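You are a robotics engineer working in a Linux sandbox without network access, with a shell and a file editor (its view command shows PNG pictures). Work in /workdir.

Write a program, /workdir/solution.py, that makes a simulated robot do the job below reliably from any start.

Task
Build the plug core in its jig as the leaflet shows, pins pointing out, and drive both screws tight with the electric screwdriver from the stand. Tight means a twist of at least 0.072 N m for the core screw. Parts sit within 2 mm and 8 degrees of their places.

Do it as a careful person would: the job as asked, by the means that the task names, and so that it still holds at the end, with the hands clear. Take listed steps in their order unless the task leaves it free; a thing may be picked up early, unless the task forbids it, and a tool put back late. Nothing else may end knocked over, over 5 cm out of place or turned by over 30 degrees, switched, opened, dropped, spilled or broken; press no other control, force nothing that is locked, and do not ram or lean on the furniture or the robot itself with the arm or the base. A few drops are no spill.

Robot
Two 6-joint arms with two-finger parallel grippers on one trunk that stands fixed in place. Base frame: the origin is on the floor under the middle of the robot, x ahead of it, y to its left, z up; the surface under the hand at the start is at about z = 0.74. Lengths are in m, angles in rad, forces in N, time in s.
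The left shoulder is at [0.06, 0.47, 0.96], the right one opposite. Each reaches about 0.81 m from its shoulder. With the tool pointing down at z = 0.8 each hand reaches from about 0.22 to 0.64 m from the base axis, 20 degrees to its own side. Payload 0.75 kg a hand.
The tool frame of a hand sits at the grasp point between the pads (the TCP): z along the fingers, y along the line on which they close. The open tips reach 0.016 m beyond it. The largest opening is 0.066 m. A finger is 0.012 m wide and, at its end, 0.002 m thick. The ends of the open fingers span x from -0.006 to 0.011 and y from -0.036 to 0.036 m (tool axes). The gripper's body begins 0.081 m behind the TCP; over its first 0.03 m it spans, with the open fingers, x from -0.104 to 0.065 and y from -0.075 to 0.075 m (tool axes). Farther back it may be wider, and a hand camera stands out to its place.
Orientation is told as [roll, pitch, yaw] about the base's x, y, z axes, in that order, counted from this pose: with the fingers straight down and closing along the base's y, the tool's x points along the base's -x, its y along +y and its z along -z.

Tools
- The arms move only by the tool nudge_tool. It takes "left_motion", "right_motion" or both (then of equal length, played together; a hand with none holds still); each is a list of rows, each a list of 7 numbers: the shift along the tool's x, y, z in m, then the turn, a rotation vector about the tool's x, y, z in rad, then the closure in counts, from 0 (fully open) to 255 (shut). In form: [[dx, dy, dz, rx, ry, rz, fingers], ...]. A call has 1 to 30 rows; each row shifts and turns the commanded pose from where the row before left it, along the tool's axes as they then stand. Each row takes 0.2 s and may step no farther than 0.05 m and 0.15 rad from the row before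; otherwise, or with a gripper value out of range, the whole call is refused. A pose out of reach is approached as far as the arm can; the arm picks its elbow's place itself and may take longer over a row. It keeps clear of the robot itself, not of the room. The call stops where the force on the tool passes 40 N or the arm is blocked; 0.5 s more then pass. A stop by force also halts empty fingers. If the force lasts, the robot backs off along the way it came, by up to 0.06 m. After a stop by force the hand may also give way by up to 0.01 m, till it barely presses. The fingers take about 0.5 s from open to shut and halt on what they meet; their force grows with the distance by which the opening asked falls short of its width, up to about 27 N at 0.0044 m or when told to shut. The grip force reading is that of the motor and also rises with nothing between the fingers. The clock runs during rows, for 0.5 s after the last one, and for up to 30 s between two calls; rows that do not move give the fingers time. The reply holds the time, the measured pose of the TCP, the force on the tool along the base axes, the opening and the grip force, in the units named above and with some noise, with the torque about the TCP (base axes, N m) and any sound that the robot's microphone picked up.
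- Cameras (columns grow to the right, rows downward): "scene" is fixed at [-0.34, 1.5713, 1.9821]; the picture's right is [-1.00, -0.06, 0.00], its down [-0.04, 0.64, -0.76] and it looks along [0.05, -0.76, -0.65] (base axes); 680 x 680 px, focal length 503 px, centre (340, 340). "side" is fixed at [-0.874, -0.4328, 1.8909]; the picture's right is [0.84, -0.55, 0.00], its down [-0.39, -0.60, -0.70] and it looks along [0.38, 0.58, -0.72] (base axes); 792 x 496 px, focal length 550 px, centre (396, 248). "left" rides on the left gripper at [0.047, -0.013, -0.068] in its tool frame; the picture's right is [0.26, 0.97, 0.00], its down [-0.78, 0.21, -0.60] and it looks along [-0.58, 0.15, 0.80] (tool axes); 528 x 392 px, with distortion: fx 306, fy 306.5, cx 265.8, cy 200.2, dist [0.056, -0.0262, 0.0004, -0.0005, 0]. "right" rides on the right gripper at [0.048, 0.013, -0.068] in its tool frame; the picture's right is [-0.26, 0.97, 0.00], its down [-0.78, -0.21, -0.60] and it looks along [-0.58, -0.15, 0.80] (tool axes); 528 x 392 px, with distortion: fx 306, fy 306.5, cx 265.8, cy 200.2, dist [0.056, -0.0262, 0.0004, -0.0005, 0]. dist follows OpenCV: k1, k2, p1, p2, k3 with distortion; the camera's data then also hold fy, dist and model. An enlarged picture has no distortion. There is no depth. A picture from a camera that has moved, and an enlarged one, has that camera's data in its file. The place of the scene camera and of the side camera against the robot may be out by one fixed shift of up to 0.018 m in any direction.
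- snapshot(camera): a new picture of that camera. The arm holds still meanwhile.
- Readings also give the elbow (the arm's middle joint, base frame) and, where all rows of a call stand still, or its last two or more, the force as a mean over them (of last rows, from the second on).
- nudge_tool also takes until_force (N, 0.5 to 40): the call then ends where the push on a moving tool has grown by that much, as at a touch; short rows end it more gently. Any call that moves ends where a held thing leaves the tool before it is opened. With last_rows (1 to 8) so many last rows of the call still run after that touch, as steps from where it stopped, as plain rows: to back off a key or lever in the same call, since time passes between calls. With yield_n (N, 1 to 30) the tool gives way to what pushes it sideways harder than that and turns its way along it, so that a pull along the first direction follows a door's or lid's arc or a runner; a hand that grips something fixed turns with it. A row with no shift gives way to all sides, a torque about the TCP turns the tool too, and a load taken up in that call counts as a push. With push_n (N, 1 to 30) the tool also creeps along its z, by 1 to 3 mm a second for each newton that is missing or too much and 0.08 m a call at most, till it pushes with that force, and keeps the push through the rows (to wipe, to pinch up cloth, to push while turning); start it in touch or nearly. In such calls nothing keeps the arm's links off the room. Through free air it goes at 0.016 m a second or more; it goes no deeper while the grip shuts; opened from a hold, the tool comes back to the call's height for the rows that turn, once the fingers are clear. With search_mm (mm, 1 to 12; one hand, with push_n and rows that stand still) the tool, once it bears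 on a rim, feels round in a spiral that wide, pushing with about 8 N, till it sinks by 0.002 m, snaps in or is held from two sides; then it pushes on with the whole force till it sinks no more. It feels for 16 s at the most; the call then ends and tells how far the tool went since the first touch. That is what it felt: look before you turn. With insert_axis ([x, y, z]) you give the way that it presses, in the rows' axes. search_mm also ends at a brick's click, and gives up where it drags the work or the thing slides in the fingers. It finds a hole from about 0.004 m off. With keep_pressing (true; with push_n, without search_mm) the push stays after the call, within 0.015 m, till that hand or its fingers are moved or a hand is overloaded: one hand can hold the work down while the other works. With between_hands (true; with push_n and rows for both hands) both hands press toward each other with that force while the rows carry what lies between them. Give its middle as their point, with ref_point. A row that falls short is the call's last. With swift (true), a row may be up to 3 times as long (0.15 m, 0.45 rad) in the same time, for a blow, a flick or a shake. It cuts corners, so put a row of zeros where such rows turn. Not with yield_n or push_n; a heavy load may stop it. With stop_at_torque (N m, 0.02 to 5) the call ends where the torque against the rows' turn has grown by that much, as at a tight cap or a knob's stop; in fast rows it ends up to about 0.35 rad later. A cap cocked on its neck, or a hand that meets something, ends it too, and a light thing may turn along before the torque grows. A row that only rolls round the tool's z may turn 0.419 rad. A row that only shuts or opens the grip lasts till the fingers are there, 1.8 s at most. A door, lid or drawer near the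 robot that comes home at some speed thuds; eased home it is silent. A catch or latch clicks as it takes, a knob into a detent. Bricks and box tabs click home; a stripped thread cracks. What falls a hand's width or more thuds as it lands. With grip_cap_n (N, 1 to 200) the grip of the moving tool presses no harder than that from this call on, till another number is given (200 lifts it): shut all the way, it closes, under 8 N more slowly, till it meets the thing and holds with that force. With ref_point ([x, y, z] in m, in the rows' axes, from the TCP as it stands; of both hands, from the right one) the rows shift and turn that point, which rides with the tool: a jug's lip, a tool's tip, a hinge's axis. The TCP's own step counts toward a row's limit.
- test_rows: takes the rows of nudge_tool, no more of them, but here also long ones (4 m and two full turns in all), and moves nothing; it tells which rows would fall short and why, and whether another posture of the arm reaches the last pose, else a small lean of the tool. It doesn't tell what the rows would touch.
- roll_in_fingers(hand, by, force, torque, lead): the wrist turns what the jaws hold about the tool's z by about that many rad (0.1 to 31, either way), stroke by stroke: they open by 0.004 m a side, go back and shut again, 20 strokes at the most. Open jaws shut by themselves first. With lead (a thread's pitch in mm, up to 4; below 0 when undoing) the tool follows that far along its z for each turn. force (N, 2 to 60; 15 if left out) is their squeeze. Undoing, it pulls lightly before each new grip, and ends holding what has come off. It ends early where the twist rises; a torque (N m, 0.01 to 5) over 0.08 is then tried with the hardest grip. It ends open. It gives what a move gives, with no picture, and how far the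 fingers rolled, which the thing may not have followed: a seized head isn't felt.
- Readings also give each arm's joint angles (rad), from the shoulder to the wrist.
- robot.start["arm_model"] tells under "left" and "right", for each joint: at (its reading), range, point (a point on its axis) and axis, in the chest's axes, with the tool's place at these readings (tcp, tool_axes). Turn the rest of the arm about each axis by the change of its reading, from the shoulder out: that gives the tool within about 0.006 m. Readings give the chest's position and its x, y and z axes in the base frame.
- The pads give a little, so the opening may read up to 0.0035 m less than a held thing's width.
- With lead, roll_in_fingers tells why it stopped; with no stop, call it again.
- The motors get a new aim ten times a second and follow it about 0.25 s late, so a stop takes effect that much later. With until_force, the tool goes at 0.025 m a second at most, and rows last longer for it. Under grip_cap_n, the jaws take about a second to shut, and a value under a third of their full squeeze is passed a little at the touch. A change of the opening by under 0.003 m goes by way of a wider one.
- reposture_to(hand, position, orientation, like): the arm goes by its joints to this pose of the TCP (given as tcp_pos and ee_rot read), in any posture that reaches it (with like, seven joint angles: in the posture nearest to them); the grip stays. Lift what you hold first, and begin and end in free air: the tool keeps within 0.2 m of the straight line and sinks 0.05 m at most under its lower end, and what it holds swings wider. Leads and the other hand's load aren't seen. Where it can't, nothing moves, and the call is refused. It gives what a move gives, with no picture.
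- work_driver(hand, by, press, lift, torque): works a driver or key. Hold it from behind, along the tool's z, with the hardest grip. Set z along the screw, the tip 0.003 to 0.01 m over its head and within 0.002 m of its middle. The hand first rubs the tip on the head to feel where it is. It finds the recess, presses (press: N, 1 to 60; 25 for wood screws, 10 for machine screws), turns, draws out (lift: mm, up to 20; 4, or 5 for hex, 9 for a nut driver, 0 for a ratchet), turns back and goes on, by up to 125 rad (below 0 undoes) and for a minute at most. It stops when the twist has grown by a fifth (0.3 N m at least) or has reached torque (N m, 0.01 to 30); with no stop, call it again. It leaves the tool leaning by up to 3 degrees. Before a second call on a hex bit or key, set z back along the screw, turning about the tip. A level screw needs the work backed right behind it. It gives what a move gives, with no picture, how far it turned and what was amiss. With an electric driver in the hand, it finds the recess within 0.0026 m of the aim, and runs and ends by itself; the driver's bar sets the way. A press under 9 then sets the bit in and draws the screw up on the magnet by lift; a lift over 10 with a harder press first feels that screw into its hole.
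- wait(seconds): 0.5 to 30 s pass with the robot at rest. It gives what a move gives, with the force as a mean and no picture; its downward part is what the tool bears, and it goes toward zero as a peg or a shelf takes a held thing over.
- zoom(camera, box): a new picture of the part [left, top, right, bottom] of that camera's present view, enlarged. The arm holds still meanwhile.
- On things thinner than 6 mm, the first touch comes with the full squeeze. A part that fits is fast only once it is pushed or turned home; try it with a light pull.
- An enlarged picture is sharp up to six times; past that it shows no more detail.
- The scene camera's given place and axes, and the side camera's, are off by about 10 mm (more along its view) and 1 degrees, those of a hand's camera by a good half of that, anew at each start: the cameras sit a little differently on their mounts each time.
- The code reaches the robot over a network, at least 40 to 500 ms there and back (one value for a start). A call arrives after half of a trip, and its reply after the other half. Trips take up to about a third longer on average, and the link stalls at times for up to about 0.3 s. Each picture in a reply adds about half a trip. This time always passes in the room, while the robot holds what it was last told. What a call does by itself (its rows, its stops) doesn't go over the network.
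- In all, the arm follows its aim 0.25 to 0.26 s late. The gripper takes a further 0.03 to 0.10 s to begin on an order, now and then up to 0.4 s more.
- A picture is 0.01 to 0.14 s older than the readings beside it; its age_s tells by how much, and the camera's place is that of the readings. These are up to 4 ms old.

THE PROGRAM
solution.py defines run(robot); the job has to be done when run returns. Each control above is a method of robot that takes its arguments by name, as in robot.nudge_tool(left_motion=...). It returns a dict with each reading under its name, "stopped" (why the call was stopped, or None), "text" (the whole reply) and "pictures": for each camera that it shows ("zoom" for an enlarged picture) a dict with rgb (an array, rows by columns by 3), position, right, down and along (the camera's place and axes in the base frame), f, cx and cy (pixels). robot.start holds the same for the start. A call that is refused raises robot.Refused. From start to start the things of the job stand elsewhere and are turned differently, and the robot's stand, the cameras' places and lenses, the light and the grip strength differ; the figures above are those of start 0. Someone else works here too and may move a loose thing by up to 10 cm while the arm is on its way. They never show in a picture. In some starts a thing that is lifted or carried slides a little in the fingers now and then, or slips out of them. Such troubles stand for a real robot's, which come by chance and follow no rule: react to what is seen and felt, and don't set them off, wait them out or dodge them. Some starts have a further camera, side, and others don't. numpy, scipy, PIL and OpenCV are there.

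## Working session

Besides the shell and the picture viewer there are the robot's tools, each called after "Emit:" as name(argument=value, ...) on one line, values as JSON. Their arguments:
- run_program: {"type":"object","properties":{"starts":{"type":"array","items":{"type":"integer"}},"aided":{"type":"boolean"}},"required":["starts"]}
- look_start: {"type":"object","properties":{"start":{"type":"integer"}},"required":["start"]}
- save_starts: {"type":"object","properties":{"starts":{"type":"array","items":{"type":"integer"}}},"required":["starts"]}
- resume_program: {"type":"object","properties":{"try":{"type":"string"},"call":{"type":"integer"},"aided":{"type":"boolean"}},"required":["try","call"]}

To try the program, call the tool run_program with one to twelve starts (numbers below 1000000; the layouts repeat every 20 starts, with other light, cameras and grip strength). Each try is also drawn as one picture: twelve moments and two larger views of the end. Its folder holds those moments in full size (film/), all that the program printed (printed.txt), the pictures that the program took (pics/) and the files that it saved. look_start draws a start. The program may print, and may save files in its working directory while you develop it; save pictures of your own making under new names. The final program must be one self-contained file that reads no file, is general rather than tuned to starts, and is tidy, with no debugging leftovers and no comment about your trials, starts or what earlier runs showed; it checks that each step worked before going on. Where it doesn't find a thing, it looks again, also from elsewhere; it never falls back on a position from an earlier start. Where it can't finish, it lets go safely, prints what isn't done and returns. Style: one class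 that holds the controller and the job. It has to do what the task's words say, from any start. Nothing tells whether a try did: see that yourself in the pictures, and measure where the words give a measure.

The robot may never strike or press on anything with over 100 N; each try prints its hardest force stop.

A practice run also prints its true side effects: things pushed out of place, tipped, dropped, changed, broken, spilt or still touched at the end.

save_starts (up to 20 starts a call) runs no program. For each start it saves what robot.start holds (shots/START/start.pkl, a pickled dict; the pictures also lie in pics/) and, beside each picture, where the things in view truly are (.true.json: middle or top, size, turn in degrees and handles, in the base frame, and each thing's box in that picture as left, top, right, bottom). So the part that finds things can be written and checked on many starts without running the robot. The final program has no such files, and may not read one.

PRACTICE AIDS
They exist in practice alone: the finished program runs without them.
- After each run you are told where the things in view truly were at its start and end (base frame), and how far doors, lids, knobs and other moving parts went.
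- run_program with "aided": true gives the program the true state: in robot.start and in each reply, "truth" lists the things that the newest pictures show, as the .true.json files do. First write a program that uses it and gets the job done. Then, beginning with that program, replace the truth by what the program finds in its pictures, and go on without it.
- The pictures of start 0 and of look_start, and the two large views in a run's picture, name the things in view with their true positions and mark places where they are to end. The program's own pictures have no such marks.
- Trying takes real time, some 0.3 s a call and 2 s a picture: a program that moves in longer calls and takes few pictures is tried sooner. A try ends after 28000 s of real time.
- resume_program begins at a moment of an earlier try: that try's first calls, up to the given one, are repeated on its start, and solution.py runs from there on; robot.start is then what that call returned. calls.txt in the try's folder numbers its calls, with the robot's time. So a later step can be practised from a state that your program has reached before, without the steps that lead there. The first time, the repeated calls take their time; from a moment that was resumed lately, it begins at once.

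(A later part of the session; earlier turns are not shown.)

```bash
cd /workdir && cat src/e_job.py
```

```text
# ---------------------------------------------------------------- the job

# The leaflet's steps in their order: each part, what it goes into, and where.
SEATS = {
    "shell": ("jig", at(0, 0, JIG_FLOOR)),
    "first fork": ("shell", at(5.95, 6.78, SLOT_FLOOR)),
    "second fork": ("shell", at(5.95, -6.78, SLOT_FLOOR)),
    "divider": ("shell", at(5.45, 0, SLOT_FLOOR)),
    "cutout": ("shell", at(-14.05, 0, SLOT_FLOOR)),
    "carrier": ("shell", at(26.5, 0, SLOT_FLOOR)),
    "cover": ("shell", at(0, 0, SHELL_FLANGE)),
    "first screw": ("cover", at(0, SCREW_HOLE, 4)),
    "second screw": ("cover", at(0, -SCREW_HOLE, 4)),
}
STEPS = tuple(SEATS)
# Once it is screwed shut, a core that has left its jig is put back as a whole.
SEATS["core"] = SEATS["shell"]
SEAT_DEPTHS = {"shell": 6, "fork": 8, "divider": 8, "cutout": 8, "carrier": 8, "cover": 4, "screw": 12, "core": 6}
GUIDED = 4
ENTRY_TILTS = {"shell": (1.5, 1.5), "fork": (9, 3.5), "divider": (10, 3), "cutout": (5, 6), "carrier": (4, 5),
               "cover": (-1, -1), "screw": (5, 5), "core": (1.5, 1.5)}
SCREWS = ("first screw", "second screw")
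DRIVER_SOCKET = at(0, 0, 6)
DRIVER_TURNS = np.array([0, 15, -15, 45, -45, 90, -90, 135, -135, 180])
DRIVER_WEIGHT, DRIVING_PRESS = 2.5, 16.0
COLOURS = {"holder": "orange", "tray": "blue", "stand": "pale", "jig": "pale", "shell": "grey", "cover": "grey",
           "cutout": "pale", "fork": "brass", "divider": "black", "carrier": "black", "screw": "black",
           "driver": "black", "core": "grey"}
BOLTED = ("stand", "jig")
FIXTURES = ("holder", "tray", *BOLTED)
NAMES = (*FIXTURES, *SEATS, "driver", "leaflet")

ARM_DOUBT = np.r_[np.array([1.2, 1.2, 1.5, 2.5, 2.5, 2.5]) * DEG, 0.02, 0.02, spread(1.5, 1.5, 1.5, 0.5, 0.5, 0.5),
                  np.full(3, 1.0 * MM)]
FAR, CLOSE, OFFERED = spread(15, 15, 10, 3, 3, 4), spread(5, 5, 2, 0.2, 0.2, 3), spread(6, 6, 6, 3, 3, 3)
SEATED, UNPROVEN = spread(0.5, 0.5, 0.003, 0.01, 0.01, 2), spread(0.4, 0.4, 2, 2, 2, 3)
THREADED, LOOSE = spread(0.25, 0.25, 3, 0.01, 0.01, 0.01), spread(3, 3, 0.15, 3, 3, 6)
HELD, HELD_DRIVER = spread(1.5, 0.3, 0.15, 0.4, 3, 1.5), spread(3, 0.3, 3, 0.3, 3, 0.5)
PINCHED, MEASURED = spread(0.2, 0.2, 0.01, 0.02, 0.02, 1.5), np.full(6, 1e-6)
LYING, LEANING = spread(1.5, 1.5, 0.3, 2, 2, 6), spread(1.5, 1.5, 0.3, 5, 5, 9)
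POCKETED, TOTTERING = spread(0.7, 0.7, 0.1, 0.5, 0.5, 2.5), spread(0.7, 0.7, 0.3, 12, 12, 0.01)
TOUCH, BUMP = 3.0, 14.0
HOVER = 0.035
DETOUR = 8.0
# Where room is short, the fingers may stay higher (mm) and the hand may lean sideways (degrees).
LEEWAYS = ((1, 0), (3.5, 0), (3.5, 12), (3.5, -12))
MEETING_POINT = np.array([0.32, 0, 1.06])
OPEN = 66.0


def worth(guess):
    """How well pictures bear out a guess at a part's pose; lying flat is likelier than leaning."""
    return evidence(guess["bodies"]) * (0.7 if guess["rest"] is None else 1)


class PlugCoreJob:
    """The controller of both arms and the job that they do.

    A step that goes wrong but can be tried again raises InterruptedError; RuntimeError ends the job.
    """

    def __init__(self, robot):
        self.robot = robot
        self.joints, self.aim, self.mount, self.nominal_mount = {}, {}, {}, {}
        self.bias = {hand: np.zeros(6) for hand in HANDS}
        self.lean = {hand: np.zeros(6) for hand in HANDS}
        self.closure = {hand: 0 for hand in HANDS}
        self.load = {hand: 0.0 for hand in HANDS}
        self.parked = set()
        self.take(robot.start)
        # One Kalman filter holds the errors of both arms and the places of all free-standing things.
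        sizes = [len(ARM_DOUBT)] * 2 + [4] * len(NAMES)
        self.slots = dict(zip(HANDS + NAMES, np.split(np.arange(sum(sizes)), np.cumsum(sizes))))
        self.estimate = np.zeros(sum(sizes))
        self.covariance = np.diag(np.r_[ARM_DOUBT, ARM_DOUBT, np.zeros(4 * len(NAMES))] ** 2)
        # What bears each thing (None if it stands free), its pose on that, and the socket's pose if it is in one.
        self.base, self.local, self.socket = {}, {}, {}
        self.done, self.loose, self.last_seen = set(), list(SCREWS), {}
        self.large_parts = ("shell", "cover")
        self.overviews = []
        self.setbacks, self.chance = 0, np.random.default_rng(0)

    # ------------------------------------------------------------ where things are

    def tool(self, hand):
        return true_pose(hand, self.joints[hand], self.estimate[self.slots[hand]])

    def camera(self, hand):
        return self.tool(hand) @ self.mount[hand]

    def joints_for(self, hand, poses):
        """The readings at which the tool truly has one or many poses."""
        errors = self.estimate[self.slots[hand]]
        joints = backward(hand, frame(None, -errors[14:]) @ poses @ inverse(moved(np.eye(4), errors[8:14])))
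        return joints - joint_errors(joints - joint_errors(joints, errors), errors)

    def pose_of(self, name, estimate=None):
        if name in HANDS:
            return self.tool(name)
        if self.base[name]:
            return self.pose_of(self.base[name]) @ self.local[name]
        place = (self.estimate if estimate is None else estimate)[self.slots[name]]
        return frame(about_z(place[3]), place[:3]) @ self.local[name]

    def stack_under(self, name):
        """The thing and all that bears it, from the bottom up."""
        return [*self.stack_under(self.base[name]), name] if self.base.get(name) else [name]

    def note_standing(self, name, pose, doubt=0.1, height_doubt=0.3 * MM):
        self.base[name], self.local[name], self.socket[name] = None, frame(pose[:3, :3]), None
        self.restart(self.slots[name], np.r_[pose[:3, 3], 0], [doubt, doubt, height_doubt, 10 * doubt])

    def restart(self, slot, values, doubts):
        self.estimate[slot] = values
        self.covariance[slot, :] = self.covariance[:, slot] = 0
        self.covariance[slot, slot] = np.square(doubts)

    def note_carried(self, name, base, pose):
        self.base[name], self.local[name], self.socket[name] = base, inverse(self.pose_of(base)) @ pose, None

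    def note_seated(self, name, base, socket):
        self.base[name], self.local[name], self.socket[name] = base, socket, socket

    def forget(self, name):
        self.last_seen[name] = self.middle_of(name)
        for other in [other for other in self.base if name in self.stack_under(other)]:
            del self.base[other]

    def learn(self, hand, name, seen, doubt):
        """Corrects the arm's errors and the thing's place by the pose in which the camera saw it."""
        def surprise(estimate):
            camera = true_pose(hand, self.joints[hand], estimate[self.slots[hand]]) @ self.mount[hand]
            return step_between(seen, inverse(camera) @ self.pose_of(name, estimate) @ inverse(self.local[name]))

        slot = self.slots[name]
        if name not in BOLTED:
            self.covariance[slot, slot] += np.square([1 * MM, 1 * MM, 0, 1 * DEG])
        along_sight = np.r_[0.004 * seen[:3, 3] @ seen[:3, :3], 0, 0, 0]
        noise = 9 * doubt + np.diag(spread(0.15, 0.15, 0.15, 0.4, 0.4, 0.3) ** 2) + np.outer(along_sight, along_sight)
        estimate, slopes = self.estimate, np.zeros((6, len(self.estimate)))
        for first in (True, False, False):
            gap = surprise(estimate)
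            for index in np.r_[self.slots[hand], slot]:
                slopes[:, index] = (surprise(estimate + 1e-5 * (np.arange(len(estimate)) == index)) - gap) / 1e-5
            was_moved = first and gap @ np.linalg.solve(slopes @ self.covariance @ slopes.T + noise, gap) > 25
            if was_moved and name not in BOLTED:
                self.covariance[slot, slot] += np.square([30 * MM, 30 * MM, 0, 20 * DEG])
            gain = self.covariance @ slopes.T @ np.linalg.inv(slopes @ self.covariance @ slopes.T + noise)
            estimate = self.estimate - gain @ (gap + slopes @ (self.estimate - estimate))
        self.estimate, self.covariance = estimate, self.covariance - gain @ slopes @ self.covariance
        self.covariance = (self.covariance + self.covariance.T) / 2

    # ------------------------------------------------------------ moving

    def take(self, reply):
        self.reading = reply
        for hand in HANDS:
            rotation = Rotation.from_euler("xyz", reply[hand + "_ee_rot"]).as_matrix() @ FINGERS_DOWN
            self.joints[hand] = backward(hand, frame(rotation, reply[hand + "_tcp_pos"]))

    def opening(self, hand):
        return self.reading[hand + "_width"] / MM

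    def force(self, hand):
        """What pushes on the tool, the weight of what it carries aside."""
        felt = self.reading.get(hand + "_mean force", self.reading[hand + "_contact_force"])
        return np.array(felt) + UP * self.weight_in(hand)

    def weight_in(self, hand):
        return DRIVER_WEIGHT * (self.base.get("driver") == hand)

    def aim_for(self, hand, joints):
        """The aim at which the joints, friction aside, come to rest at those angles."""
        return joints - sag(hand, joints, self.load[hand] + self.weight_in(hand)) + self.bias[hand]

    def reset_aim(self, hand):
        """Makes the commanded pose known, without moving far; stops and long runs of rows let it stray."""
        self.lean[hand], self.bias[hand], self.load[hand] = np.zeros(6), np.zeros(6), 0.0
        for height in range(0, 60, 5):
            pose = raised(forward(hand, self.aim_for(hand, self.joints[hand])), height * MM)
            angles = Rotation.from_matrix(pose[:3, :3] @ FINGERS_DOWN).as_euler("xyz")
            with contextlib.suppress(self.robot.Refused):
                self.take(self.robot.reposture_to(hand=hand, position=pose[:3, 3].tolist(), orientation=angles.tolist(),
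                                                  like=list(self.reading[hand + "_joint angles"])))
                self.aim[hand] = backward(hand, pose)
                return
        raise RuntimeError(f"the {hand} arm cannot move from where it is")

    def send(self, hand, aims):
        """Commands the joints' aims row by row."""
        rows = []
        for aim in aims:
            for count in itertools.count(2):
                poses = [forward(hand, joints) for joints in np.linspace(self.aim[hand], aim, count)]
                steps = np.array([step_between(*pair) for pair in zip(poses, poses[1:])])
                if length(steps[:, :3]).max() < 0.047 and length(steps[:, 3:]).max() < 0.145:
                    break
            rows += [step + [self.closure[hand]] for step in steps.tolist()]
            self.aim[hand] = aim
        for first in range(0, len(rows), 30):
            self.take(self.robot.nudge_tool(**{hand + "_motion": rows[first:first + 30]}))
            shortfalls = [text for key, text in self.reading.items() if key.startswith(hand + " hand out of reach")]
            for reason in filter(None, [self.reading["stopped"], *shortfalls]):
                self.reset_aim(hand)
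                raise InterruptedError(reason)

    def steer(self, hand, route, free=True, extra=0.0):
        """Leads the joints along a route, aiming far enough ahead to overcome their friction.

        In free air, what the joints still lack afterwards is added to later aims.
        """
        here, lean, aims = self.joints[hand], self.lean[hand], []
        play = PLAY + PLAY_PER_NEWTON * self.weight_in(hand)
        for joints in route:
            share = np.clip((joints - here) / (0.0006, 0.001, 0.002, 0.002, 0.002, 0.004), -1, 1)
            here, lean = joints, share * play + (1 - abs(share)) * lean
            aims.append(self.aim_for(hand, joints) + lean)
        self.send(hand, np.array(aims) + extra)
        ahead = here + lean - self.joints[hand]
        self.lean[hand] = np.clip(ahead, -play, play)
        if free and length(self.force(hand) * (0.4, 0.4, 1)) < TOUCH + 0.5:
            change = (ahead - self.lean[hand]) * (0.7, 0.7, 0.6, 0.4, 0.25, 0.4)
            self.bias[hand] = np.clip(self.bias[hand] + change, -0.025, 0.025)

    def approach(self, hand, goal, point=TIP, tolerance=0.7 * MM, tries=6, stride=8 * MM):
        """Brings a point of the tool straight to its goal, correcting by the readings on the way."""
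        start = self.tool(hand)
        way = gap_between(start, goal, point)
        count = int(length(way[:3]) / stride) + 1
        for k in range(1, count + tries):
            share = min(k / count, 1)
            rotation = turn(share * way[3:]) @ start[:3, :3]
            target = frame(rotation, apply(start, point) + share * way[:3] - rotation @ point)
            self.steer(hand, [self.joints_toward(hand, target, point)])
            if length(self.force(hand)) > BUMP:
                self.relax(hand)
                raise InterruptedError("the hand has met something")
            gap = gap_between(self.tool(hand), goal, point)
            if k >= count and length(gap[:3] * (1, 1, 0.7)) < tolerance and length(gap[3:]) < 20 * tolerance:
                break

    def lower(self, hand, goal, point=TIP, stride=2 * MM, touch=TOUCH):
        """Lets a point of the tool down till it is at its goal or something bears it."""
        def left():
            return -gap_between(self.tool(hand), goal, point)[2]

        weight = self.load[hand]
        for _ in range(int(left() / stride) + 8):
            before = left()
            if before < 0.7 * MM or self.force(hand)[2] > touch:
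                break
            self.steer(hand, [self.joints_toward(hand, raised(goal, max(before - stride, 0)), point)], False)
            self.load[hand] -= 1.0 * (before - left() < 0.3 * min(before, 2 * MM))
        self.load[hand] = weight

    def press(self, hand, joints, force, rows=1):
        """Holds the joints at those angles while the hand presses straight down with a force."""
        self.lean[hand], self.load[hand] = np.zeros(6), -force
        self.send(hand, [self.aim_for(hand, joints)] * rows)

    def relax(self, hand):
        """Takes the push off the joints, so that the arm stays put when the fingers open or shut."""
        self.press(hand, self.joints[hand], 0.0)

    def joints_toward(self, hand, goal, point):
        """Joints that put the point at its goal, sparing the sticky big joints where the wrist can do it."""
        gap = gap_between(self.tool(hand), goal, point)
        if length(gap[:3]) > 4 * MM or length(gap[3:]) > 3 * DEG:
            return self.joints_for(hand, goal)
        weights = 1 / spread(0.2, 0.2, 0.4, 0.6, 0.6, 0.6)
        slopes = arm_jacobian(hand, self.joints[hand], point) * weights[:, None]
        reluctance = np.array([0.006, 0.006, 0.003, 0.02, 0.02, 0.05]) ** -2
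        return self.joints[hand] + np.linalg.solve(slopes.T @ slopes + np.diag(reluctance), slopes.T @ (gap * weights))

    def set_fingers(self, hand, opening):
        self.closure[hand] = int(round(255 * (1 - np.clip(opening / OPEN, 0, 1))))
        self.send(hand, [self.aim[hand]])

    def obstacles(self, *ignored):
        return height_maps([{"model": SHAPES[kind_of(name)], "pose": self.pose_of(name)}
< truncated lines 281-423 >
...s = {"fingers": {"pose": pose, "spread": spread(6, 6, 6, 0.4, 0.4, 0.4), "step": np.zeros(6)}}
            trials = [np.r_[pose[2, :3] * depth * MM, 0, 0, 0] for depth in range(-12, 13, 3)]
            step = best_shift(shrunk(picture, 3), [fingers], groups, "fingers", GREEN, 25, trials)[1]
            move_group([fingers], groups, "fingers", step)
            fits += [body for body in track(picture, [fingers], groups)[0] if body["match"] > 0.55]
        if fits:
            steps = [step_between(pose, body["pose"]) for body in fits]
            self.mount[hand] = inverse(moved(pose, np.mean(steps, 0)))
        return bool(fits)

    def scan(self, hand):
        """Looks over the hand's whole view for those large things whose places are unknown."""
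        wide = self.picture(hand)
        masks = colour_masks(wide)
        self.overviews.append((hand, self.joints[hand], wide, masks))
        for name in FIXTURES:
            if name in self.base and self.share_in_view(hand, wide, name) > 0.7:
                if not self.study(hand, wide, {name: FAR}) and name not in BOLTED:
                    self.forget(name)
        for name in (*FIXTURES, *self.large_parts, *{"driver"} & set(self.last_seen)):
            for votes, point in self.patches(hand, wide, masks, name) if name not in self.base else ():
                if self.recognise(hand, wide, votes, point, name):
                    break
        return wide, masks

    def share_in_view(self, hand, picture, name):
        bodies, _ = self.scene(hand, {})
        body = next(body for body in bodies if body["name"] == name)
        pixels = project(picture, apply(body["pose"], body["model"]["points"]))
        free = sample(render(picture, bodies[:1], GREEN)[2], pixels, cv2.INTER_NEAREST) < 0
        return np.mean(free & np.all((pixels > 0) & (pixels < picture["rgb"].shape[1::-1]), 1))

    def votes_for(self, hand, picture, masks, name):
        """For each pixel 1 if it has the thing's colour, -1 if not, and 0 if something known may have it there."""
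        colour, (bodies, _) = COLOURS[kind_of(name)], self.scene(hand, {})
        shades, _, owners = render(picture, bodies, GREEN)
        alike = [number for number, body in enumerate(bodies)
                 if body["name"] in ("fingers", "driver", "leaflet") or COLOURS[kind_of(body["name"])] == colour]
        known = np.isin(owners, alike) | (colour == "black") & (shades.max(2) < 70)
        return np.float32(np.where(masks[colour], 1, -1) * (cv2.dilate(np.uint8(known), np.ones((5, 5))) == 0))

    def patches(self, hand, picture, masks, name):
        """Patches of the thing's colour and size that nothing known explains: votes for it, and its place."""
        kind, camera, votes = kind_of(name), self.camera(hand), self.votes_for(hand, picture, masks, name)
        mark, size = (masks["red"], 0.02) if kind == "stand" else (masks[COLOURS[kind]], size_of(name))
        heights = self.obstacles(*NAMES * (name in FIXTURES))[0] + (0.108 if kind == "stand" else 0.006)
        found = []
        for middle, span in blobs(mark & (votes != 0), kind in ("shell", "cover")):
            depths = np.arange(0.05, 0.7, MM)
            sight = apply(camera, np.outer(depths, sight_lines(picture, middle)))
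            floors = height_under(heights, sight)
            hit = np.argmax(sight[:, 2] < floors)
            ratio = span * depths[hit] / picture["f"] / size
            if hit and 0.4 < ratio < 1.7 and self.on_bench(sight[hit]) and floors[hit] < heights.min() + 0.06:
                found.append((abs(np.log(ratio)), sight[hit]))
        return [(votes, point) for _, point in sorted(found, key=lambda patch: patch[0])[:3]]

    def on_bench(self, points, margin=0.0):
        """Whether points lie over this station's part of the bench, to which the jig is bolted."""
        if "jig" not in self.base:
            return np.all(abs(points[..., :2] - (0.44, 0)) < (0.28, 0.52), -1)
        return np.all(abs(apply(inverse(self.pose_of("jig")), points)[..., :2]) + margin < (0.385, 0.23), -1)

    def likely_poses(self, hand, picture, votes, spot, kind, rests, count, reach):
        """The attitudes and poses (camera frame) in which a thing near that spot fits the picture, best first."""
        options, stride = [], 6 if size_of(kind) > 0.1 else 15
        for rest in rests:
            yaws = np.arange(0, 360 if abs(rest[2, 2]) < 0.999 else ALIKE_AFTER.get(kind, 360), stride) - 180
            poses = inverse(self.camera(hand)) @ np.array([frame(about_z(yaw * DEG), spot) @ rest for yaw in yaws])
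            options += [(score, kind, rest, pose)
                        for score, pose in outline_fits(picture, votes, SHAPES[kind], poses, reach)[:count]]
        return [option[1:] for option in sorted(options, key=lambda option: -option[0]) if option[0] > 0.3]

    def best_pose(self, hand, picture, name, options, doubt):
        """Fits the options to the picture's edges and returns the best one's body, with its attitude and doubt."""
        fits = []
        for kind, rest, pose in options:
            bodies = self.scene(hand, {})[0][:1 if name in FIXTURES else None]
            bodies.append({"name": name, "kind": kind, "rest": rest, "model": lit(SHAPES[kind], rest), "pose": pose,
                           "groups": [name], "fitted": True})
            if kind == "stand":
                bodies.insert(1, dict(bodies[-1], name="driver", model=SHAPES["driver"], fitted=False))
            pivot = frame(self.camera(hand)[:3, :3].T, pose[:3, 3])
            groups = {name: {"pose": pivot, "spread": doubt, "step": np.zeros(6)}}
            refine(shrunk(picture, 3), bodies, groups, GREEN, (8, 5, 3))
            fits.append((bodies, groups))
        fits = [track(picture, *fit) for fit in sorted(fits, key=lambda fit: -evidence(fit[0]))[:4]]
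        bodies, groups = max(fits, key=lambda fit: evidence(fit[0]))
        return dict(bodies[-1], doubt=groups[name].get("doubt"))

    def recognise(self, hand, wide, votes, point, name):
        """Tries a large thing on a patch of its colour, in any attitude if it has been lost; notes it if it fits."""
        def options_in(picture, attitudes, count, reach):
            return [option for rival in (("shell", "cover") if kind in ("shell", "cover") else (kind,)) for option in
                    self.likely_poses(hand, picture, votes, spot, rival, attitudes(rival), count, reach)[:32]]

        kind, size, lost = kind_of(name), size_of(name), name in self.last_seen and name not in FIXTURES
        spot = np.r_[point[:2], TABLE if name in FIXTURES else height_under(self.obstacles()[0], point)]
        options = options_in(wide, lambda rival: resting_poses(rival)[:None if lost else 1], 8, size / 3)
        if not options:
            return False
        close = self.picture(hand, apply(self.camera(hand) @ options[0][2], SHAPES[kind]["points"].mean(0)),
                             0.8 * size + 0.01)
        found = [self.best_pose(hand, close, name, options, spread(15, 15, 10, 3, 3, 10))]
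        prop = self.prop_near(spot, size) if lost else None
        if prop and found[0]["match"] < 0.85 and name != "driver":
            votes = self.votes_for(hand, close, colour_masks(close), name)
            options = options_in(self.marked(hand, close, point), leaning_poses, 1, size / 2)
            found += [self.best_pose(hand, close, name, options, spread(5, 5, 8, 12, 12, 12))] if options else []
        body = max(found, key=lambda body: evidence([body]))
        pose, extent = self.camera(hand) @ body["pose"], size / body["pose"][2, 3] * close["f"]
        vague = body["shown"] < 1.3 * extent or lost and evidence([body]) < 0.75 * extent
        if vague or body["kind"] != kind or body["match"] < (0.8 if name in BOLTED or pose[2, 2] < -0.5 else 0.6):
            return False
        rest = max(resting_poses(kind), key=lambda rest: rest[2, :3] @ pose[2, :3])
        if prop and rest[2, :3] @ pose[2, :3] < np.cos(6 * DEG):
            self.note_carried(name, prop, pose)
            return True
        self.note_standing(name, laid_flat(pose, rest, spot[2]), height_doubt=(0.3 if name in FIXTURES else 2) * MM)
        self.learn(hand, name, body["pose"] @ inverse(self.local[name]), body["doubt"])
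        if name == "stand" and "driver" not in (*self.base, *self.last_seen):
            self.note_seated("driver", "stand", DRIVER_SOCKET)
        return True

    def marked(self, hand, picture, point):
        """A picture of the surroundings of a point, with its camera, the known things and where their edges run."""
        look = dict(picture, camera=self.camera(hand), bodies=self.scene(hand, {})[0])
        brush = np.ones((2 + int(MM / length(point - look["camera"][:3, 3]) * look["f"]),) * 2)
        edges = cv2.morphologyEx(render(look, look["bodies"], GREEN)[0].sum(2), cv2.MORPH_GRADIENT, brush)
        return dict(look, known=dict(look, edges=np.float32(edges > 0)))

    def close_look(self, hand, name, point, reach):
        """A close picture of where a small part may lie, and its likeliest poses there, each with its attitude."""
        kind, size = kind_of(name), size_of(name)
        prop = self.prop_near(point, size)
        if prop:
            self.study(hand, self.picture(hand, point, 0.07), self.doubts_about(hand, prop))
        look = self.marked(hand, self.picture(hand, point, reach + size), point)
        votes = self.votes_for(hand, look, colour_masks(look), name)
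        spot, options, guesses = np.r_[point[:2], height_under(self.obstacles()[0], point)], [], []
        for flat in (True, False)[:1 + bool(prop)]:
            rests = resting_poses(kind) if flat else leaning_poses(kind)
            for _, rest, pose in self.likely_poses(hand, look, votes, spot, kind, rests, 3 if flat else 1, reach)[:8]:
                options.append((rest if flat else None, look["camera"] @ pose))
        if prop == "holder":
            pockets = [self.pose_of(prop) @ at(*POCKETS[other], SLOT_FLOOR) for other in POCKETS if kind in other]
            options += [(None, pose) for pose in pockets if length(pose[:3, 3] - point) < reach + size / 2]
        for rest, pose in options:
            pose, bodies = fit_to_looks([look], SHAPES[kind], pose, LEANING if rest is None else LYING)
            guesses.append({"pose": pose, "rest": rest, "bodies": bodies})
        return look, sorted(guesses, key=worth, reverse=True)[:5]

    def identify(self, name, look, guesses):
        """Tests guesses at a small part's pose from two more sides, and notes the best if it holds."""
        model, looks = SHAPES[kind_of(name)], [look]
        point = apply(guesses[0]["pose"], model["points"].mean(0))
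        views = self.views_of(point, 0.15, (5, -10, 20), 0.7) + self.views_of(point, 0.24, (5, -10, 20, -30), 0.5)
        for hand, pose in views[:2]:
            self.travel(hand, pose)
            look, more = self.close_look(hand, name, point, 10 * MM)
            looks, guesses = looks + [look], guesses + more
        heights = self.obstacles()[0]
        for guess in guesses:
            pose, rest = fit_to_looks(looks, model, guess["pose"], LOOSE)[0], guess["rest"]
            if rest is not None:
                points = apply(pose, np.vstack([model["points"], model["centre"]]))
                floors = height_under(heights, points)
                pose = laid_flat(pose, rest, floors[abs(floors - points[:, 2].min()).argmin()])
            guess.update(pose=pose, bodies=fit_to_looks(looks, model, pose, spread(1.5, 1.5, 0.15, 1, 1, 1.8))[1])
        best = max(guesses, key=worth)
        # Corners of the pale fixtures look much like the cutout, so at first it must show in full.
        needed = 400 if name == "cutout" and self.setbacks < 4 else 170
        if not views or evidence(best["bodies"]) < needed or np.mean([body["match"] for body in best["bodies"]]) < 0.65:
            return False
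        if best["rest"] is None:
            self.note_carried(name, self.prop_near(point, 0.1), best["pose"])
        else:
            self.note_standing(name, best["pose"], 5 * MM)
        return True

    def prop_near(self, point, reach):
        """The fixture, if any, against which a thing at that point may lean."""
        gaps = [(max((abs(apply(inverse(self.pose_of(name)), point)) - SHAPES[name]["points"].max(0))[:2]), name)
                for name in FIXTURES if name in self.base]
        return min(gaps + [(reach / 2, "")])[1]

    def find_leaflet(self):
        """Finds the leaflet's easel as a long straight border between green table and white paper."""
        cell = 0.005
        ground = lattice(np.arange(0, 1.1, cell), np.arange(-0.8, 0.8, cell), [TABLE]).reshape(220, 320, 3)
        green = pale = np.zeros(ground.shape[:2], bool)
        for hand, joints, picture, masks in self.overviews:
            camera = true_pose(hand, joints, self.estimate[self.slots[hand]]) @ self.mount[hand]
            pixels = np.float32(project(picture, apply(inverse(camera), ground)))
            green = green | (cv2.remap(np.uint8(masks["green"]), pixels, None, cv2.INTER_NEAREST) > 0)
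            pale = pale | (cv2.remap(np.uint8(masks["pale"]), pixels, None, cv2.INTER_NEAREST) > 0)
        votes = np.float32(np.where(green, -1, pale))
        offsets = lattice(np.arange(-55, 56), np.arange(-55, 56), [0]).reshape(111, 111, 3) * cell
        fits = []
        for yaw in np.arange(-135, -44, 1.5) * DEG:
            along, back, _ = np.moveaxis(offsets @ about_z(yaw), -1, 0)
            stencil = np.where((abs(along) < 0.21) & (back > 0), 1, -1) * (abs(along) < 0.25) * (abs(back) < 0.03)
            scores = cv2.filter2D(votes, -1, np.float32(stencil / abs(stencil).sum())) * (ground[..., 0] < 0.75)
            scores *= abs(ground[..., 1]) < 0.45
            fits.append((scores.max(), frame(about_z(yaw), ground.reshape(-1, 3)[scores.argmax()])))
        score, pose = max(fits, key=lambda fit: fit[0])
        if score > 0.45:
            self.note_standing("leaflet", pose)
            for name in [name for name in SEATS if name in self.base]:
                along, back, _ = apply(inverse(pose), self.middle_of(name))
                if back > 0 and abs(along) < 0.21 + back:
                    del self.base[name]

    def survey(self):
        """Looks over the bench from above with both hands."""
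        for hand in HANDS:
            self.reset_aim(hand)
        for pitch, heading in ((-8, 0), (5, 20), (-15, -20)):
            for hand, side in (("right", -1), ("left", 1)):
                for y in (0.02, 0.14, 0.26)[::-side]:
                    self.travel(hand, hand_pose((0.25, side * y, 1.04), -side * (8 + heading) * DEG, pitch * DEG))
                    if hand in self.mount or self.find_mount(hand):
                        self.scan(hand)
            self.find_leaflet()
            if all(name in self.base for name in (*FIXTURES, "leaflet")):
                break
```

```bash
cd /workdir && sed -n 278,425p src/e_job.py
```

```text
    def obstacles(self, *ignored):
        return height_maps([{"model": SHAPES[kind_of(name)], "pose": self.pose_of(name)}
                            for name, base in self.base.items() if name not in ignored and base not in HANDS])

    def clearance(self, hand, poses, opening, maps):
        """For each pose of the tool, the room to spare under hand and forearm and before the robot's platform."""
        spare = [headroom(heights, poses, points) - margin * MM
                 for heights, points, margin in zip(maps, hand_points(opening), (0.6, 2, 7))]
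        forearm = forearm_points(hand, backward(hand, poses))
        spare = np.min([*spare, np.min(forearm[..., 2] - height_under(maps[-1], forearm), 1)], 0)
        near, margin = poses[:, 0, 3] < PLATFORM_EDGE + 0.12, (4, 9, 0)[self.setbacks % 3] * MM
        if near.any():
            gaps = platform_gaps(hand, self.joints_for(hand, poses[near]), opening)
            spare[near] = np.minimum(spare[near], gaps - margin)
        return spare

    def route_to(self, hand, goal):
        """Joint angles, row by row, that lift the hand over what stands between it and the goal."""
        start, maps = self.tool(hand), self.obstacles()
        errors = self.estimate[self.slots[hand]]
        load = [apply(self.local[name], SHAPES[kind_of(name)]["points"][::4])
                for name, base in self.base.items() if base == hand]
        best = (-np.inf, None)
        for rise, pull in sorted(itertools.product((0, 0.03, 0.06, 0.1, 0.15, 0.21, 0.28), (0, 0.05, 0.11)), key=sum):
            level = min(start[2, 3], goal[2, 3]) + rise
            up, down = (self.joints_for(hand, np.array([raised(pose, share * max(level - pose[2, 3], 0))
                                                        for share in (0, 0.33, 0.67, 1)])) for pose in (start, goal))
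            middle = forward(hand, (up[-1] + down[-1]) / 2)
            middle = backward(hand, shifted(middle, pull * unit((SHOULDERS[hand] - middle[:3, 3]) * (1, 0.3, 0))))
            corners = np.vstack([up, np.r_[middle[:3], (up[-1, 3:] + down[-1, 3:]) / 2], down[::-1]])
            corners[1:-1] = np.clip(corners[1:-1], LOWEST - 0.1, HIGHEST + 0.03)
            effort = np.r_[0, np.cumsum(length(np.diff(corners, axis=0) / (0.07, 0.07, 0.12, 0.14, 0.14, 0.14)))]
            eased = np.sin(np.linspace(0, np.pi / 2, int(1.3 * effort[-1]) + 4)[1:]) ** 2 * effort[-1]
            route, probes = (np.stack([np.interp(marks, effort, column) for column in corners.T], 1)
                             for marks in (eased, np.arange(0, effort[-1] + 0.2, 0.2)))
            poses = np.array([true_pose(hand, joints, errors) for joints in probes])
            tight, wide = (np.min([self.clearance(hand, poses, self.opening(hand), maps[k:])]
                                  + [headroom(maps[2 * k], poses, points) for points in load], 0) for k in (0, 1))
            from_ends = np.min([length(poses[:, :3, 3] - end[:3, 3]) + 0.1 * length(poses[:, :3, 0] - end[:3, 0])
                                for end in (start, goal)], 0)
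            score = (10 * np.minimum(tight - min(tight[0], 0), 0).min()
                     + np.minimum(wide - 0.012, 0)[from_ends > 0.03].sum() / 100)
            best = max(best, (score, route), key=lambda option: option[0])
            if score == 0:
                break
        return best[1]

    def travel(self, hand, goal):
        other = HANDS[hand == "left"]
        if other not in self.parked and other not in self.base.values():
            self.park(other)
        self.parked.discard(hand)
        if abs(self.bias[hand]).max() > 0.012 and hand not in self.base.values():
            self.reset_aim(hand)
        self.restart(self.slots[hand][14:], 0, ARM_DOUBT[14:])
        route = self.route_to(hand, goal)
        self.steer(hand, [*route, route[-1]])

    def park(self, hand):
        self.steer(hand, self.route_to(hand, hand_pose((0.3, SHOULDERS[hand][1] * 1.12, 1.03), 0, 0)))
        self.parked.add(hand)

    # ------------------------------------------------------------ looking

    def picture(self, hand, centre=None, radius=0.0):
        """A picture of the hand's camera, enlarged to a ball round `centre` if that is given."""
        lens = self.robot.start["pictures"][hand]
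        size = full = np.array(lens["rgb"].shape[1::-1])
        corner = np.zeros(2)
        if centre is not None:
            point = apply(inverse(self.camera(hand)), centre)
            size = full * np.clip(2 * radius / max(point[2], NEAR) * lens["f"] / full[1], 1 / 6, 1)
            corner = np.clip(project(as_picture(lens), point) - size / 2, 0, full - size)
        shot = self.robot.zoom(camera=hand, box=np.r_[corner, corner + size].astype(int).tolist())["pictures"]["zoom"]
        axes = Rotation.from_matrix(np.c_[shot["right"], shot["down"], shot["along"]]).as_matrix()
        camera = frame(axes, shot["position"])
        self.nominal_mount.setdefault(hand, inverse(forward(hand, self.joints[hand])) @ camera)
        self.joints[hand] = backward(hand, camera @ inverse(self.nominal_mount[hand]))
        return as_picture(shot)

    def scene(self, hand, doubts):
        """Bodies and groups as the camera should see them; a free-standing thing doubted carries all that stand."""
        to_camera = inverse(self.camera(hand))
        bodies = [{"name": "fingers", "model": fingers_shape(self.opening(hand)), "pose": inverse(self.mount[hand]),
                   "groups": [], "fitted": False}]
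        groups, anchor = dict.fromkeys(doubts), [name for name in doubts if not self.base[name]]
        for name in self.base:
            pose, stack = to_camera @ self.pose_of(name), self.stack_under(name)
            carriers = [other for other in doubts if other in stack or other in anchor and hand not in stack]
            bodies.append({"name": name, "model": lit(SHAPES[kind_of(name)], self.pose_of(name)), "pose": pose,
                           "groups": carriers, "fitted": name in doubts, "match": 0.0, "shown": 0.0})
            if name in doubts:
                pivot, step = pose, np.zeros(6)
                if self.socket[name] is not None:
                    step = step_between(self.socket[name], self.local[name])
                elif self.base[name] == hand:
                    pivot = facing(apply(bodies[0]["pose"], PAD), bodies[0]["pose"][:3, 1])
                elif self.base[name]:
                    pivot = facing(apply(to_camera, self.middle_of(name)))
                else:
                    pivot = pose @ inverse(self.local[name])
                groups[name] = {"pose": pivot, "spread": doubts[name], "step": step, "groups": carriers}
        return bodies, groups

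    def match_needed(self, picture, bodies, number):
        """How well a body's edges must match; an empty socket has much the outline of its part, but not its colour."""
        name = bodies[number]["name"]
        if name not in POCKETS or self.base[name] not in ("holder", "shell", "cover"):
            return 0.6 if name in POCKETS else 0.55
        masks, area = colour_masks(picture), render(picture, bodies, GREEN)[2] == number
        coloured = masks[COLOURS[kind_of(name)]]
        if self.base[name] == "holder":
            return 0.5 if np.sum((coloured | masks["grey"]) & area) > 0.08 * area.sum() else 0.87
        return 0.7 if np.sum(coloured & area) > 0.6 * area.sum() else 0.84

    def study(self, hand, picture, doubts):
        """Fits the doubted things to a picture and notes their poses; returns how well those seen match.

        If the first is a free-standing thing, it is the mark by which the arm's readings are corrected.
        """
        bodies, groups = track(picture, *self.scene(hand, doubts))
        seen = {body["name"]: body["match"] for number, body in enumerate(bodies)
                if body["fitted"] and body["shown"] > 60 and body["match"] > self.match_needed(picture, bodies, number)}
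        poses = {bearer: inverse(self.camera(hand)) @ self.tool(bearer) for bearer in HANDS}
        poses.update({body["name"]: body["pose"] for body in bodies})
        for name, group in groups.items():
            base = self.base[name]
            if not base and name not in seen:
                return {}
            if not base:
                self.learn(hand, name, group["pose"], group["doubt"])
            elif name in seen:
                self.local[name] = inverse(poses[base]) @ poses[name]
        return seen

    def find_mount(self, hand):
        """Finds how the camera sits on the hand from the outline of its fingers."""
        fits = []
        for opening in (40, OPEN):
            self.set_fingers(hand, opening)
            picture = self.picture(hand)
            pose = inverse(self.nominal_mount[hand])
            fingers = {"name": "fingers", "model": fingers_shape(self.opening(hand)), "pose": pose,
                       "groups": ["fingers"], "fitted": True}
            groups = {"fingers": {"pose": pose, "spread": spread(6, 6, 6, 0.4, 0.4, 0.4), "step": np.zeros(6)}}
            trials = [np.r_[pose[2, :3] * depth * MM, 0, 0, 0] for depth in range(-12, 13, 3)]
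            step = best_shift(shrunk(picture, 3), [fingers], groups, "fingers", GREEN, 25, trials)[1]
```

```bash
cd /workdir && sed -n 1,270p src/f_handle.py
```

```text
    def middle_of(self, name):
        return apply(self.pose_of(name), SHAPES[kind_of(name)]["points"].mean(0))

    def doubt_of(self, name):
        base = self.base[name]
        if base in HANDS:
            return MEASURED if name in POCKETS else HELD_DRIVER if name == "driver" else HELD
        if self.socket[name] is None:
            return LOOSE if base else CLOSE
        if base == "holder":
            return TOTTERING if name in SCREWS else POCKETED
        return THREADED if name in SCREWS else SEATED

    def doubts_about(self, hand, name):
        """How far the thing may be off, with all that it stands in or bears, and what the hand holds."""
        bottoms = (self.stack_under(name)[0], hand)
        stacks = sorted((self.stack_under(other) for other in self.base), key=len)
        return {stack[-1]: self.doubt_of(stack[-1]) for stack in stacks if stack[0] in bottoms}

    def look_at(self, hand, name, radius=0.035):
        return self.study(hand, self.picture(hand, self.middle_of(name), radius), self.doubts_about(hand, name))

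    def sees_hold(self, name, picture):
        """Finds anew how a thing sits in the fingers."""
        hand = self.base[name]
        bodies, groups = self.scene(hand, {name: PINCHED if name in POCKETS else 2 * self.doubt_of(name)})
        if name in SCREWS:
            body, seen = fit_small_hold(picture, bodies, groups, name, 0.1, (0, 3, -3, 6, -6, 10, -10))
        elif name in POCKETS:
            body, seen = fit_small_hold(picture, bodies, groups, name, 0.22, [0])
        else:
            body = fit_large_hold(picture, bodies, groups, name)
            seen = body["match"] > (0.85 if name == "driver" else 0.6)
        if seen:
            self.local[name] = self.mount[hand] @ body["pose"]
        return seen

    def measure_hold(self, name, near):
        """Carries a part to near that pose, but with bare table behind it, and sees how it sits in the fingers."""
        hand, middle = self.base[name], apply(near, SHAPES[kind_of(name)]["points"].mean(0))
        camera = near @ inverse(self.local[name]) @ self.mount[hand]
        shifts = lattice(range(-160, 161, 20), range(-160, 161, 20), (10, 40)) * MM
        sight = middle + np.outer(np.arange(0, 0.2, 0.005), unit(middle - camera[:3, 3])) + shifts[:, None]
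        heights = height_under(self.obstacles()[-1], sight)
        clutter = np.sum((heights > TABLE + MM) & (sight[..., 2] > TABLE - 0.015) & (sight[..., 2] < heights + 0.02), 1)
        poses = [shifted(near, shift) for shift in shifts]
        choice = self.easiest(name, poses, 3 * clutter + 20 * length(shifts), 0)
        self.travel(hand, (near if choice is None else poses[choice]) @ inverse(self.local[name]))
        return self.sees_hold(name, self.picture(hand, self.middle_of(name), 0.012 + size_of(name) / 2))

    def sees_held(self, name, beside, centre, radius):
        """Measures in one picture a held thing and what is beside it; small parts are taken as last measured."""
        hand = self.base[name]
        for width in (radius, radius + 0.03):
            picture, hold = self.picture(hand, centre, width), self.local[name]
            seen = self.study(hand, picture, self.doubts_about(hand, beside))
            if name not in POCKETS and seen.get(name, 0) < (0.93 if name == "driver" else 0.65):
                self.local[name] = hold
                if not self.sees_hold(name, picture):
                    continue
                seen = self.study(hand, picture, {**self.doubts_about(hand, beside), name: MEASURED})
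            if seen and (name == "cover" or seen.get(beside, 0) > (0.68 if name == "driver" else 0)):
                return True
        return False

    def views_of(self, point, distance, pitches=(-15, 0, -30, -45), apart=0.45):
        """Hands and poses from which a camera sees the point, the easiest first, each from another side."""
        maps, views = self.obstacles(), []
        for hand in self.mount:
            bearing = np.arctan2(*(point - SHOULDERS[hand])[1::-1])
            spot = apply(self.mount[hand], unit(np.array([0, -0.2, 1])) * distance)
            angles = lattice(np.arange(-150, 151, 30), pitches, [0])[:, :2]
            poses = np.array([hand_pose(point, bearing + side * DEG, pitch * DEG) @ frame(None, TIP - spot)
                              for side, pitch in angles])
            sight = np.linspace(self.mount[hand][:3, 3], spot, 20)
            costs = strain(self.joints_for(hand, poses)) + np.sum(((angles - (0, pitches[0])) / (120, 40)) ** 2, 1)
            costs += 3 * (headroom(maps[1], poses, sight) < -0.025) + self.variety(len(costs))
            costs[self.clearance(hand, poses, OPEN, maps[1:]) < 0.012] = np.inf
            views += [(cost, hand, pose) for cost, pose in zip(costs, poses) if np.isfinite(cost)]
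        chosen = []
        for _, hand, pose in sorted(views, key=lambda view: view[0]):
            if all(length((pose @ self.mount[hand] - other @ self.mount[by])[:3, 3]) > apart * distance
                   for by, other in chosen):
                chosen.append((hand, pose))
        return chosen

    def find(self, name):
        """Looks for a thing all over the bench, beginning where it was last seen."""
        if name in self.base:
            return
        for other in ("shell", "cover"):
            if name in ("shell", "cover", "tray") and self.base.get(other, True) is None:
                self.forget(other)
        near = self.last_seen.setdefault(name, self.middle_of("holder") if name in POCKETS else np.r_[0.4, 0, TABLE])
        spots = lattice((0.26, 0.41, 0.56, 0.68), np.arange(-0.375, 0.4, 0.15), [TABLE])
        spots = sorted(spots[self.on_bench(spots, -0.03)], key=lambda spot: length(spot - near))
        rounds = [(np.r_[near[:2], TABLE], 3, [])] + [(spot, 1, []) for spot in spots]
        tiles = lattice(np.linspace(-0.85, 0.85, 5), (-0.7, 0, 0.7), [1])
        rounds[4:4] = [(self.middle_of(prop), 3, apply(self.pose_of(prop), tiles * SHAPES[prop]["points"].max(0)))
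                       for prop in ("jig", "holder") if self.done and prop in self.base]
        for point, count, also in rounds:
            for hand, pose in (self.views_of(point, 0.22) or self.views_of(point, 0.36, (0, 15, -15)))[:count]:
                self.travel(hand, pose)
                wide, masks = self.scan(hand)
                if name in POCKETS:
                    self.search(hand, name, [*(patch[1] for patch in self.patches(hand, wide, masks, name)), *also])
                if name in self.base:
                    return
        self.setbacks += 3
        raise InterruptedError(f"the {name} is nowhere to be seen")

    def search(self, hand, name, points):
        """Looks closely at places where a small part may lie, and follows up the most promising."""
        leads = [self.close_look(hand, name, point, 18 * MM) for point in points]
        leads = [lead for lead in leads if lead[1] and lead[1][0]["bodies"][0]["match"] > 0.7]
        for lead in sorted(leads, key=lambda lead: -worth(lead[1][0]))[:2]:
            if self.identify(name, *lead):
                break

    def look_into_holder(self):
        """Notes which of the small parts are in the holder's pockets."""
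        self.find("holder")
        for hand, pose in self.views_of(self.middle_of("holder"), 0.19)[:3]:
            wanted = [name for name in POCKETS if name not in (*self.base, *self.last_seen)]
            if not wanted:
                break
            self.travel(hand, pose)
            picture = self.picture(hand, self.middle_of("holder"), 0.08)
            if not self.study(hand, picture, {"holder": FAR}):
                self.forget("holder")
                raise InterruptedError("the holder is not where it was")
            for name in wanted:
                self.note_seated(name, "holder", at(*POCKETS[name], SLOT_FLOOR))
            seen = self.study(hand, picture, self.doubts_about(hand, "holder"))
            for name in set(wanted) - set(seen):
                del self.base[name]

    def locate(self, name):
        """Makes sure that the places of a part and of the fixtures round it are known."""
        for other in FIXTURES:
            self.find(other)
        if name in POCKETS and name not in (*self.base, *self.last_seen):
            self.look_into_holder()
        self.find(name)

    # ------------------------------------------------------------ planning

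    def variety(self, count):
        """Costs drawn by chance, so that what has gone wrong is tried in another way."""
        return max(self.setbacks - 1, 0) * self.chance.random(count)

    def goals_of(self, name):
        """The poses to which a thing must be brought: far enough into its seat to be let go, or onto the core."""
        if name == "driver":
            return [frame(about_z(angle * DEG), self.over_seat("core", 33)[:3, 3]) for angle in range(0, 360, 10)]
        base, seat = SEATS[name]
        seat = raised(self.pose_of(base) @ seat, (SEAT_DEPTHS[kind_of(name)] - GUIDED) * MM)
        return [seat @ symmetry for symmetry in symmetries(kind_of(name))]

    def over_stand(self, level):
        """The driver's poses with its bit at a level (mm) over the stand's hole, turned each way."""
        return [self.pose_of("stand") @ frame(about_z(angle * DEG), (STAND_TOP + level) * MM * UP)
                for angle in DRIVER_TURNS]

    def reach_costs(self, hand, tools, widths, maps, slack=0.0):
        """The cost of each pose of the tool round a thing of that width; tight room for the fingers costs extra."""
        costs = np.where(tools[:, 2, 2] < np.where(tools[:, 2, 3] > TABLE + 0.08, 0.2, -0.5), 0.0, np.inf)
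        for height in (0, HOVER):
            rows = np.isfinite(costs)
            if rows.any():
                costs[rows] += strain(self.joints_for(hand, frame(None, height * UP) @ tools[rows]), 10 * slack)
        for width in np.unique(widths):
            for gap, heights, penalty in ((1, maps, np.inf), (5, maps, np.inf), (5, maps[:2] + maps[3:], 2),
                                          (10, maps, 1.3), (16, maps, 0.7)):
                rows = (widths == width) & np.isfinite(costs)
                if rows.any():
                    spare = self.clearance(hand, tools[rows], width + gap, heights)
                    costs[rows] += np.where(spare > -slack, 0, penalty)
        return costs

    def grip_costs(self, table, pose, maps, skew=0):
        """The cost of every grip of the table, for each hand in turn, on a thing at that pose."""
        tools = pose @ table["pose"] @ skewed(skew)
        return np.concatenate([table["cost"] / 2 + self.reach_costs(hand, tools, table["width"], maps)
                               for hand in self.mount])

    def free_spots(self, name):
        """Points on the table with the most room round them, near where both arms reach."""
        room = cv2.distanceTransform(np.uint8(self.obstacles(name)[0] < TABLE + MM), cv2.DIST_L2, 3) * MM
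        spots = lattice(np.arange(0.24, 0.6, 0.01), np.arange(-0.36, 0.36, 0.01), [TABLE])
        spots = spots[self.on_bench(spots, 0.04 + size_of(name) / 2)]
        wanted = size_of(name) / 2 + 0.04
        scores = np.minimum(height_under(room, spots), wanted) - 0.1 * length(spots[:, :2] - (0.36, 0))
        chosen = []
        for _ in range(4):
            chosen.append(spots[scores.argmax()])
            scores[length(spots - chosen[-1]) < 0.07] = -np.inf
        return chosen

    def stopovers(self, name, rests):
        """Poses on the table in those attitudes; what it costs to go on from each of them, and with each grip."""
        maps, table = self.obstacles(name), GRIPS[kind_of(name)]
        stops = [frame(about_z(yaw * DEG), spot) @ rest
                 for rest, spot, yaw in itertools.product(rests, self.free_spots(name), range(0, 360, 30))]
        stops = [stop @ twin for stop in stops for twin in symmetries(kind_of(name))[::6 if name in SCREWS else 1]]
        there = np.array([self.grip_costs(table, stop, maps) for stop in stops])
        with_grip = np.min([self.grip_costs(table, goal, maps) for goal in self.goals_of(name)], 0)
        for _ in range(3):
            from_stop = np.min(there + with_grip, 1)
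            with_grip = np.minimum(with_grip, DETOUR + np.min(there + from_stop[:, None], 0))
        return stops, from_stop, with_grip

    def plan_grip(self, name):
        """Hand, grip, width and skew by which a thing gets to its goal, if need be by way of the table."""
        def joints(pose):
            return np.vstack([self.joints_for(hand, pose @ table["pose"]) for hand in self.mount])

        maps, table, pose = self.obstacles(name), GRIPS[kind_of(name)], self.pose_of(name)
        placing = np.min([self.grip_costs(table, goal, maps) + wrist_turn(name, joints(pose), joints(goal))
                          for goal in self.goals_of(name)], 0)
        if name == "driver":
            placing = np.minimum(placing, 30) * self.driver_is_away() + np.min(
                [self.grip_costs(table, goal, maps) for goal in self.over_stand(0)] + abs(DRIVER_TURNS)[:, None] / 5, 0)
        for leeway, skew in LEEWAYS:
            taking = self.grip_costs(table, raised(pose, leeway * MM), maps, skew)
            costs = taking + placing
            if costs.min() > DETOUR + 4 and np.isfinite(taking.min()) and name != "driver":
                costs = taking + self.stopovers(name, resting_poses(kind_of(name)))[2]
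            if np.isfinite(costs.min()):
                return *self.cheapest(table, costs), skew
        return self.plan_makeshift(name)

    def plan_makeshift(self, name):
        """Hand, grip, width and skew by which a thing that allows no proper grip can at least be lifted."""
        pose, maps = self.pose_of(name), self.obstacles(name)[:2] + self.obstacles()[2:]
        table = makeshift_grips(kind_of(name), pose)
        for leeway, skew in LEEWAYS:
            costs = self.grip_costs(table, raised(pose, leeway * MM), maps, skew)
            if np.isfinite(costs.min()):
                return *self.cheapest(table, costs), skew
        self.forget(name)
        raise InterruptedError(f"no hand can get at the {name}")

    def cheapest(self, table, costs):
        hand, grip = divmod(np.argmin(costs + self.variety(len(costs))), len(table["cost"]))
        return list(self.mount)[hand], table["pose"][grip], table["width"][grip]

    def easiest(self, name, goals, costs=0.0, slack=3 * MM):
        """The number of the pose to which the held thing is brought most easily; None if it gets to none."""
        hand = self.base[name]
        tools = np.array(goals) @ inverse(self.local[name])
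        costs = (costs + self.reach_costs(hand, tools, np.full(len(tools), self.opening(hand)), self.obstacles(), slack)
                 + wrist_turn(name, self.joints[hand], self.joints_for(hand, tools)))
        return costs.argmin() if np.isfinite(costs.min()) else None

    # ------------------------------------------------------------ handling the parts

    def open_round(self, hand, name, pose, width, gaps):
        """Opens the fingers round a part by the widest of the gaps for which there is room at that pose."""
        maps = self.obstacles(name)
        roomy = [gap for gap in gaps if self.clearance(hand, pose[None], width + gap + 1, maps)[0] > -2.5 * MM]
        self.set_fingers(hand, width + max(roomy, default=gaps[0]))

    def pinch(self, hand, name, grip, width):
        """Shuts the fingers on a thing, which their pads centre and set square."""
        self.set_fingers(hand, 0)
        if self.opening(hand) > width + 1.5:
            self.set_fingers(hand, self.opening(hand) + 4)
            self.approach(hand, raised(self.tool(hand), 3 * MM), tolerance=1 * MM, tries=3)
```

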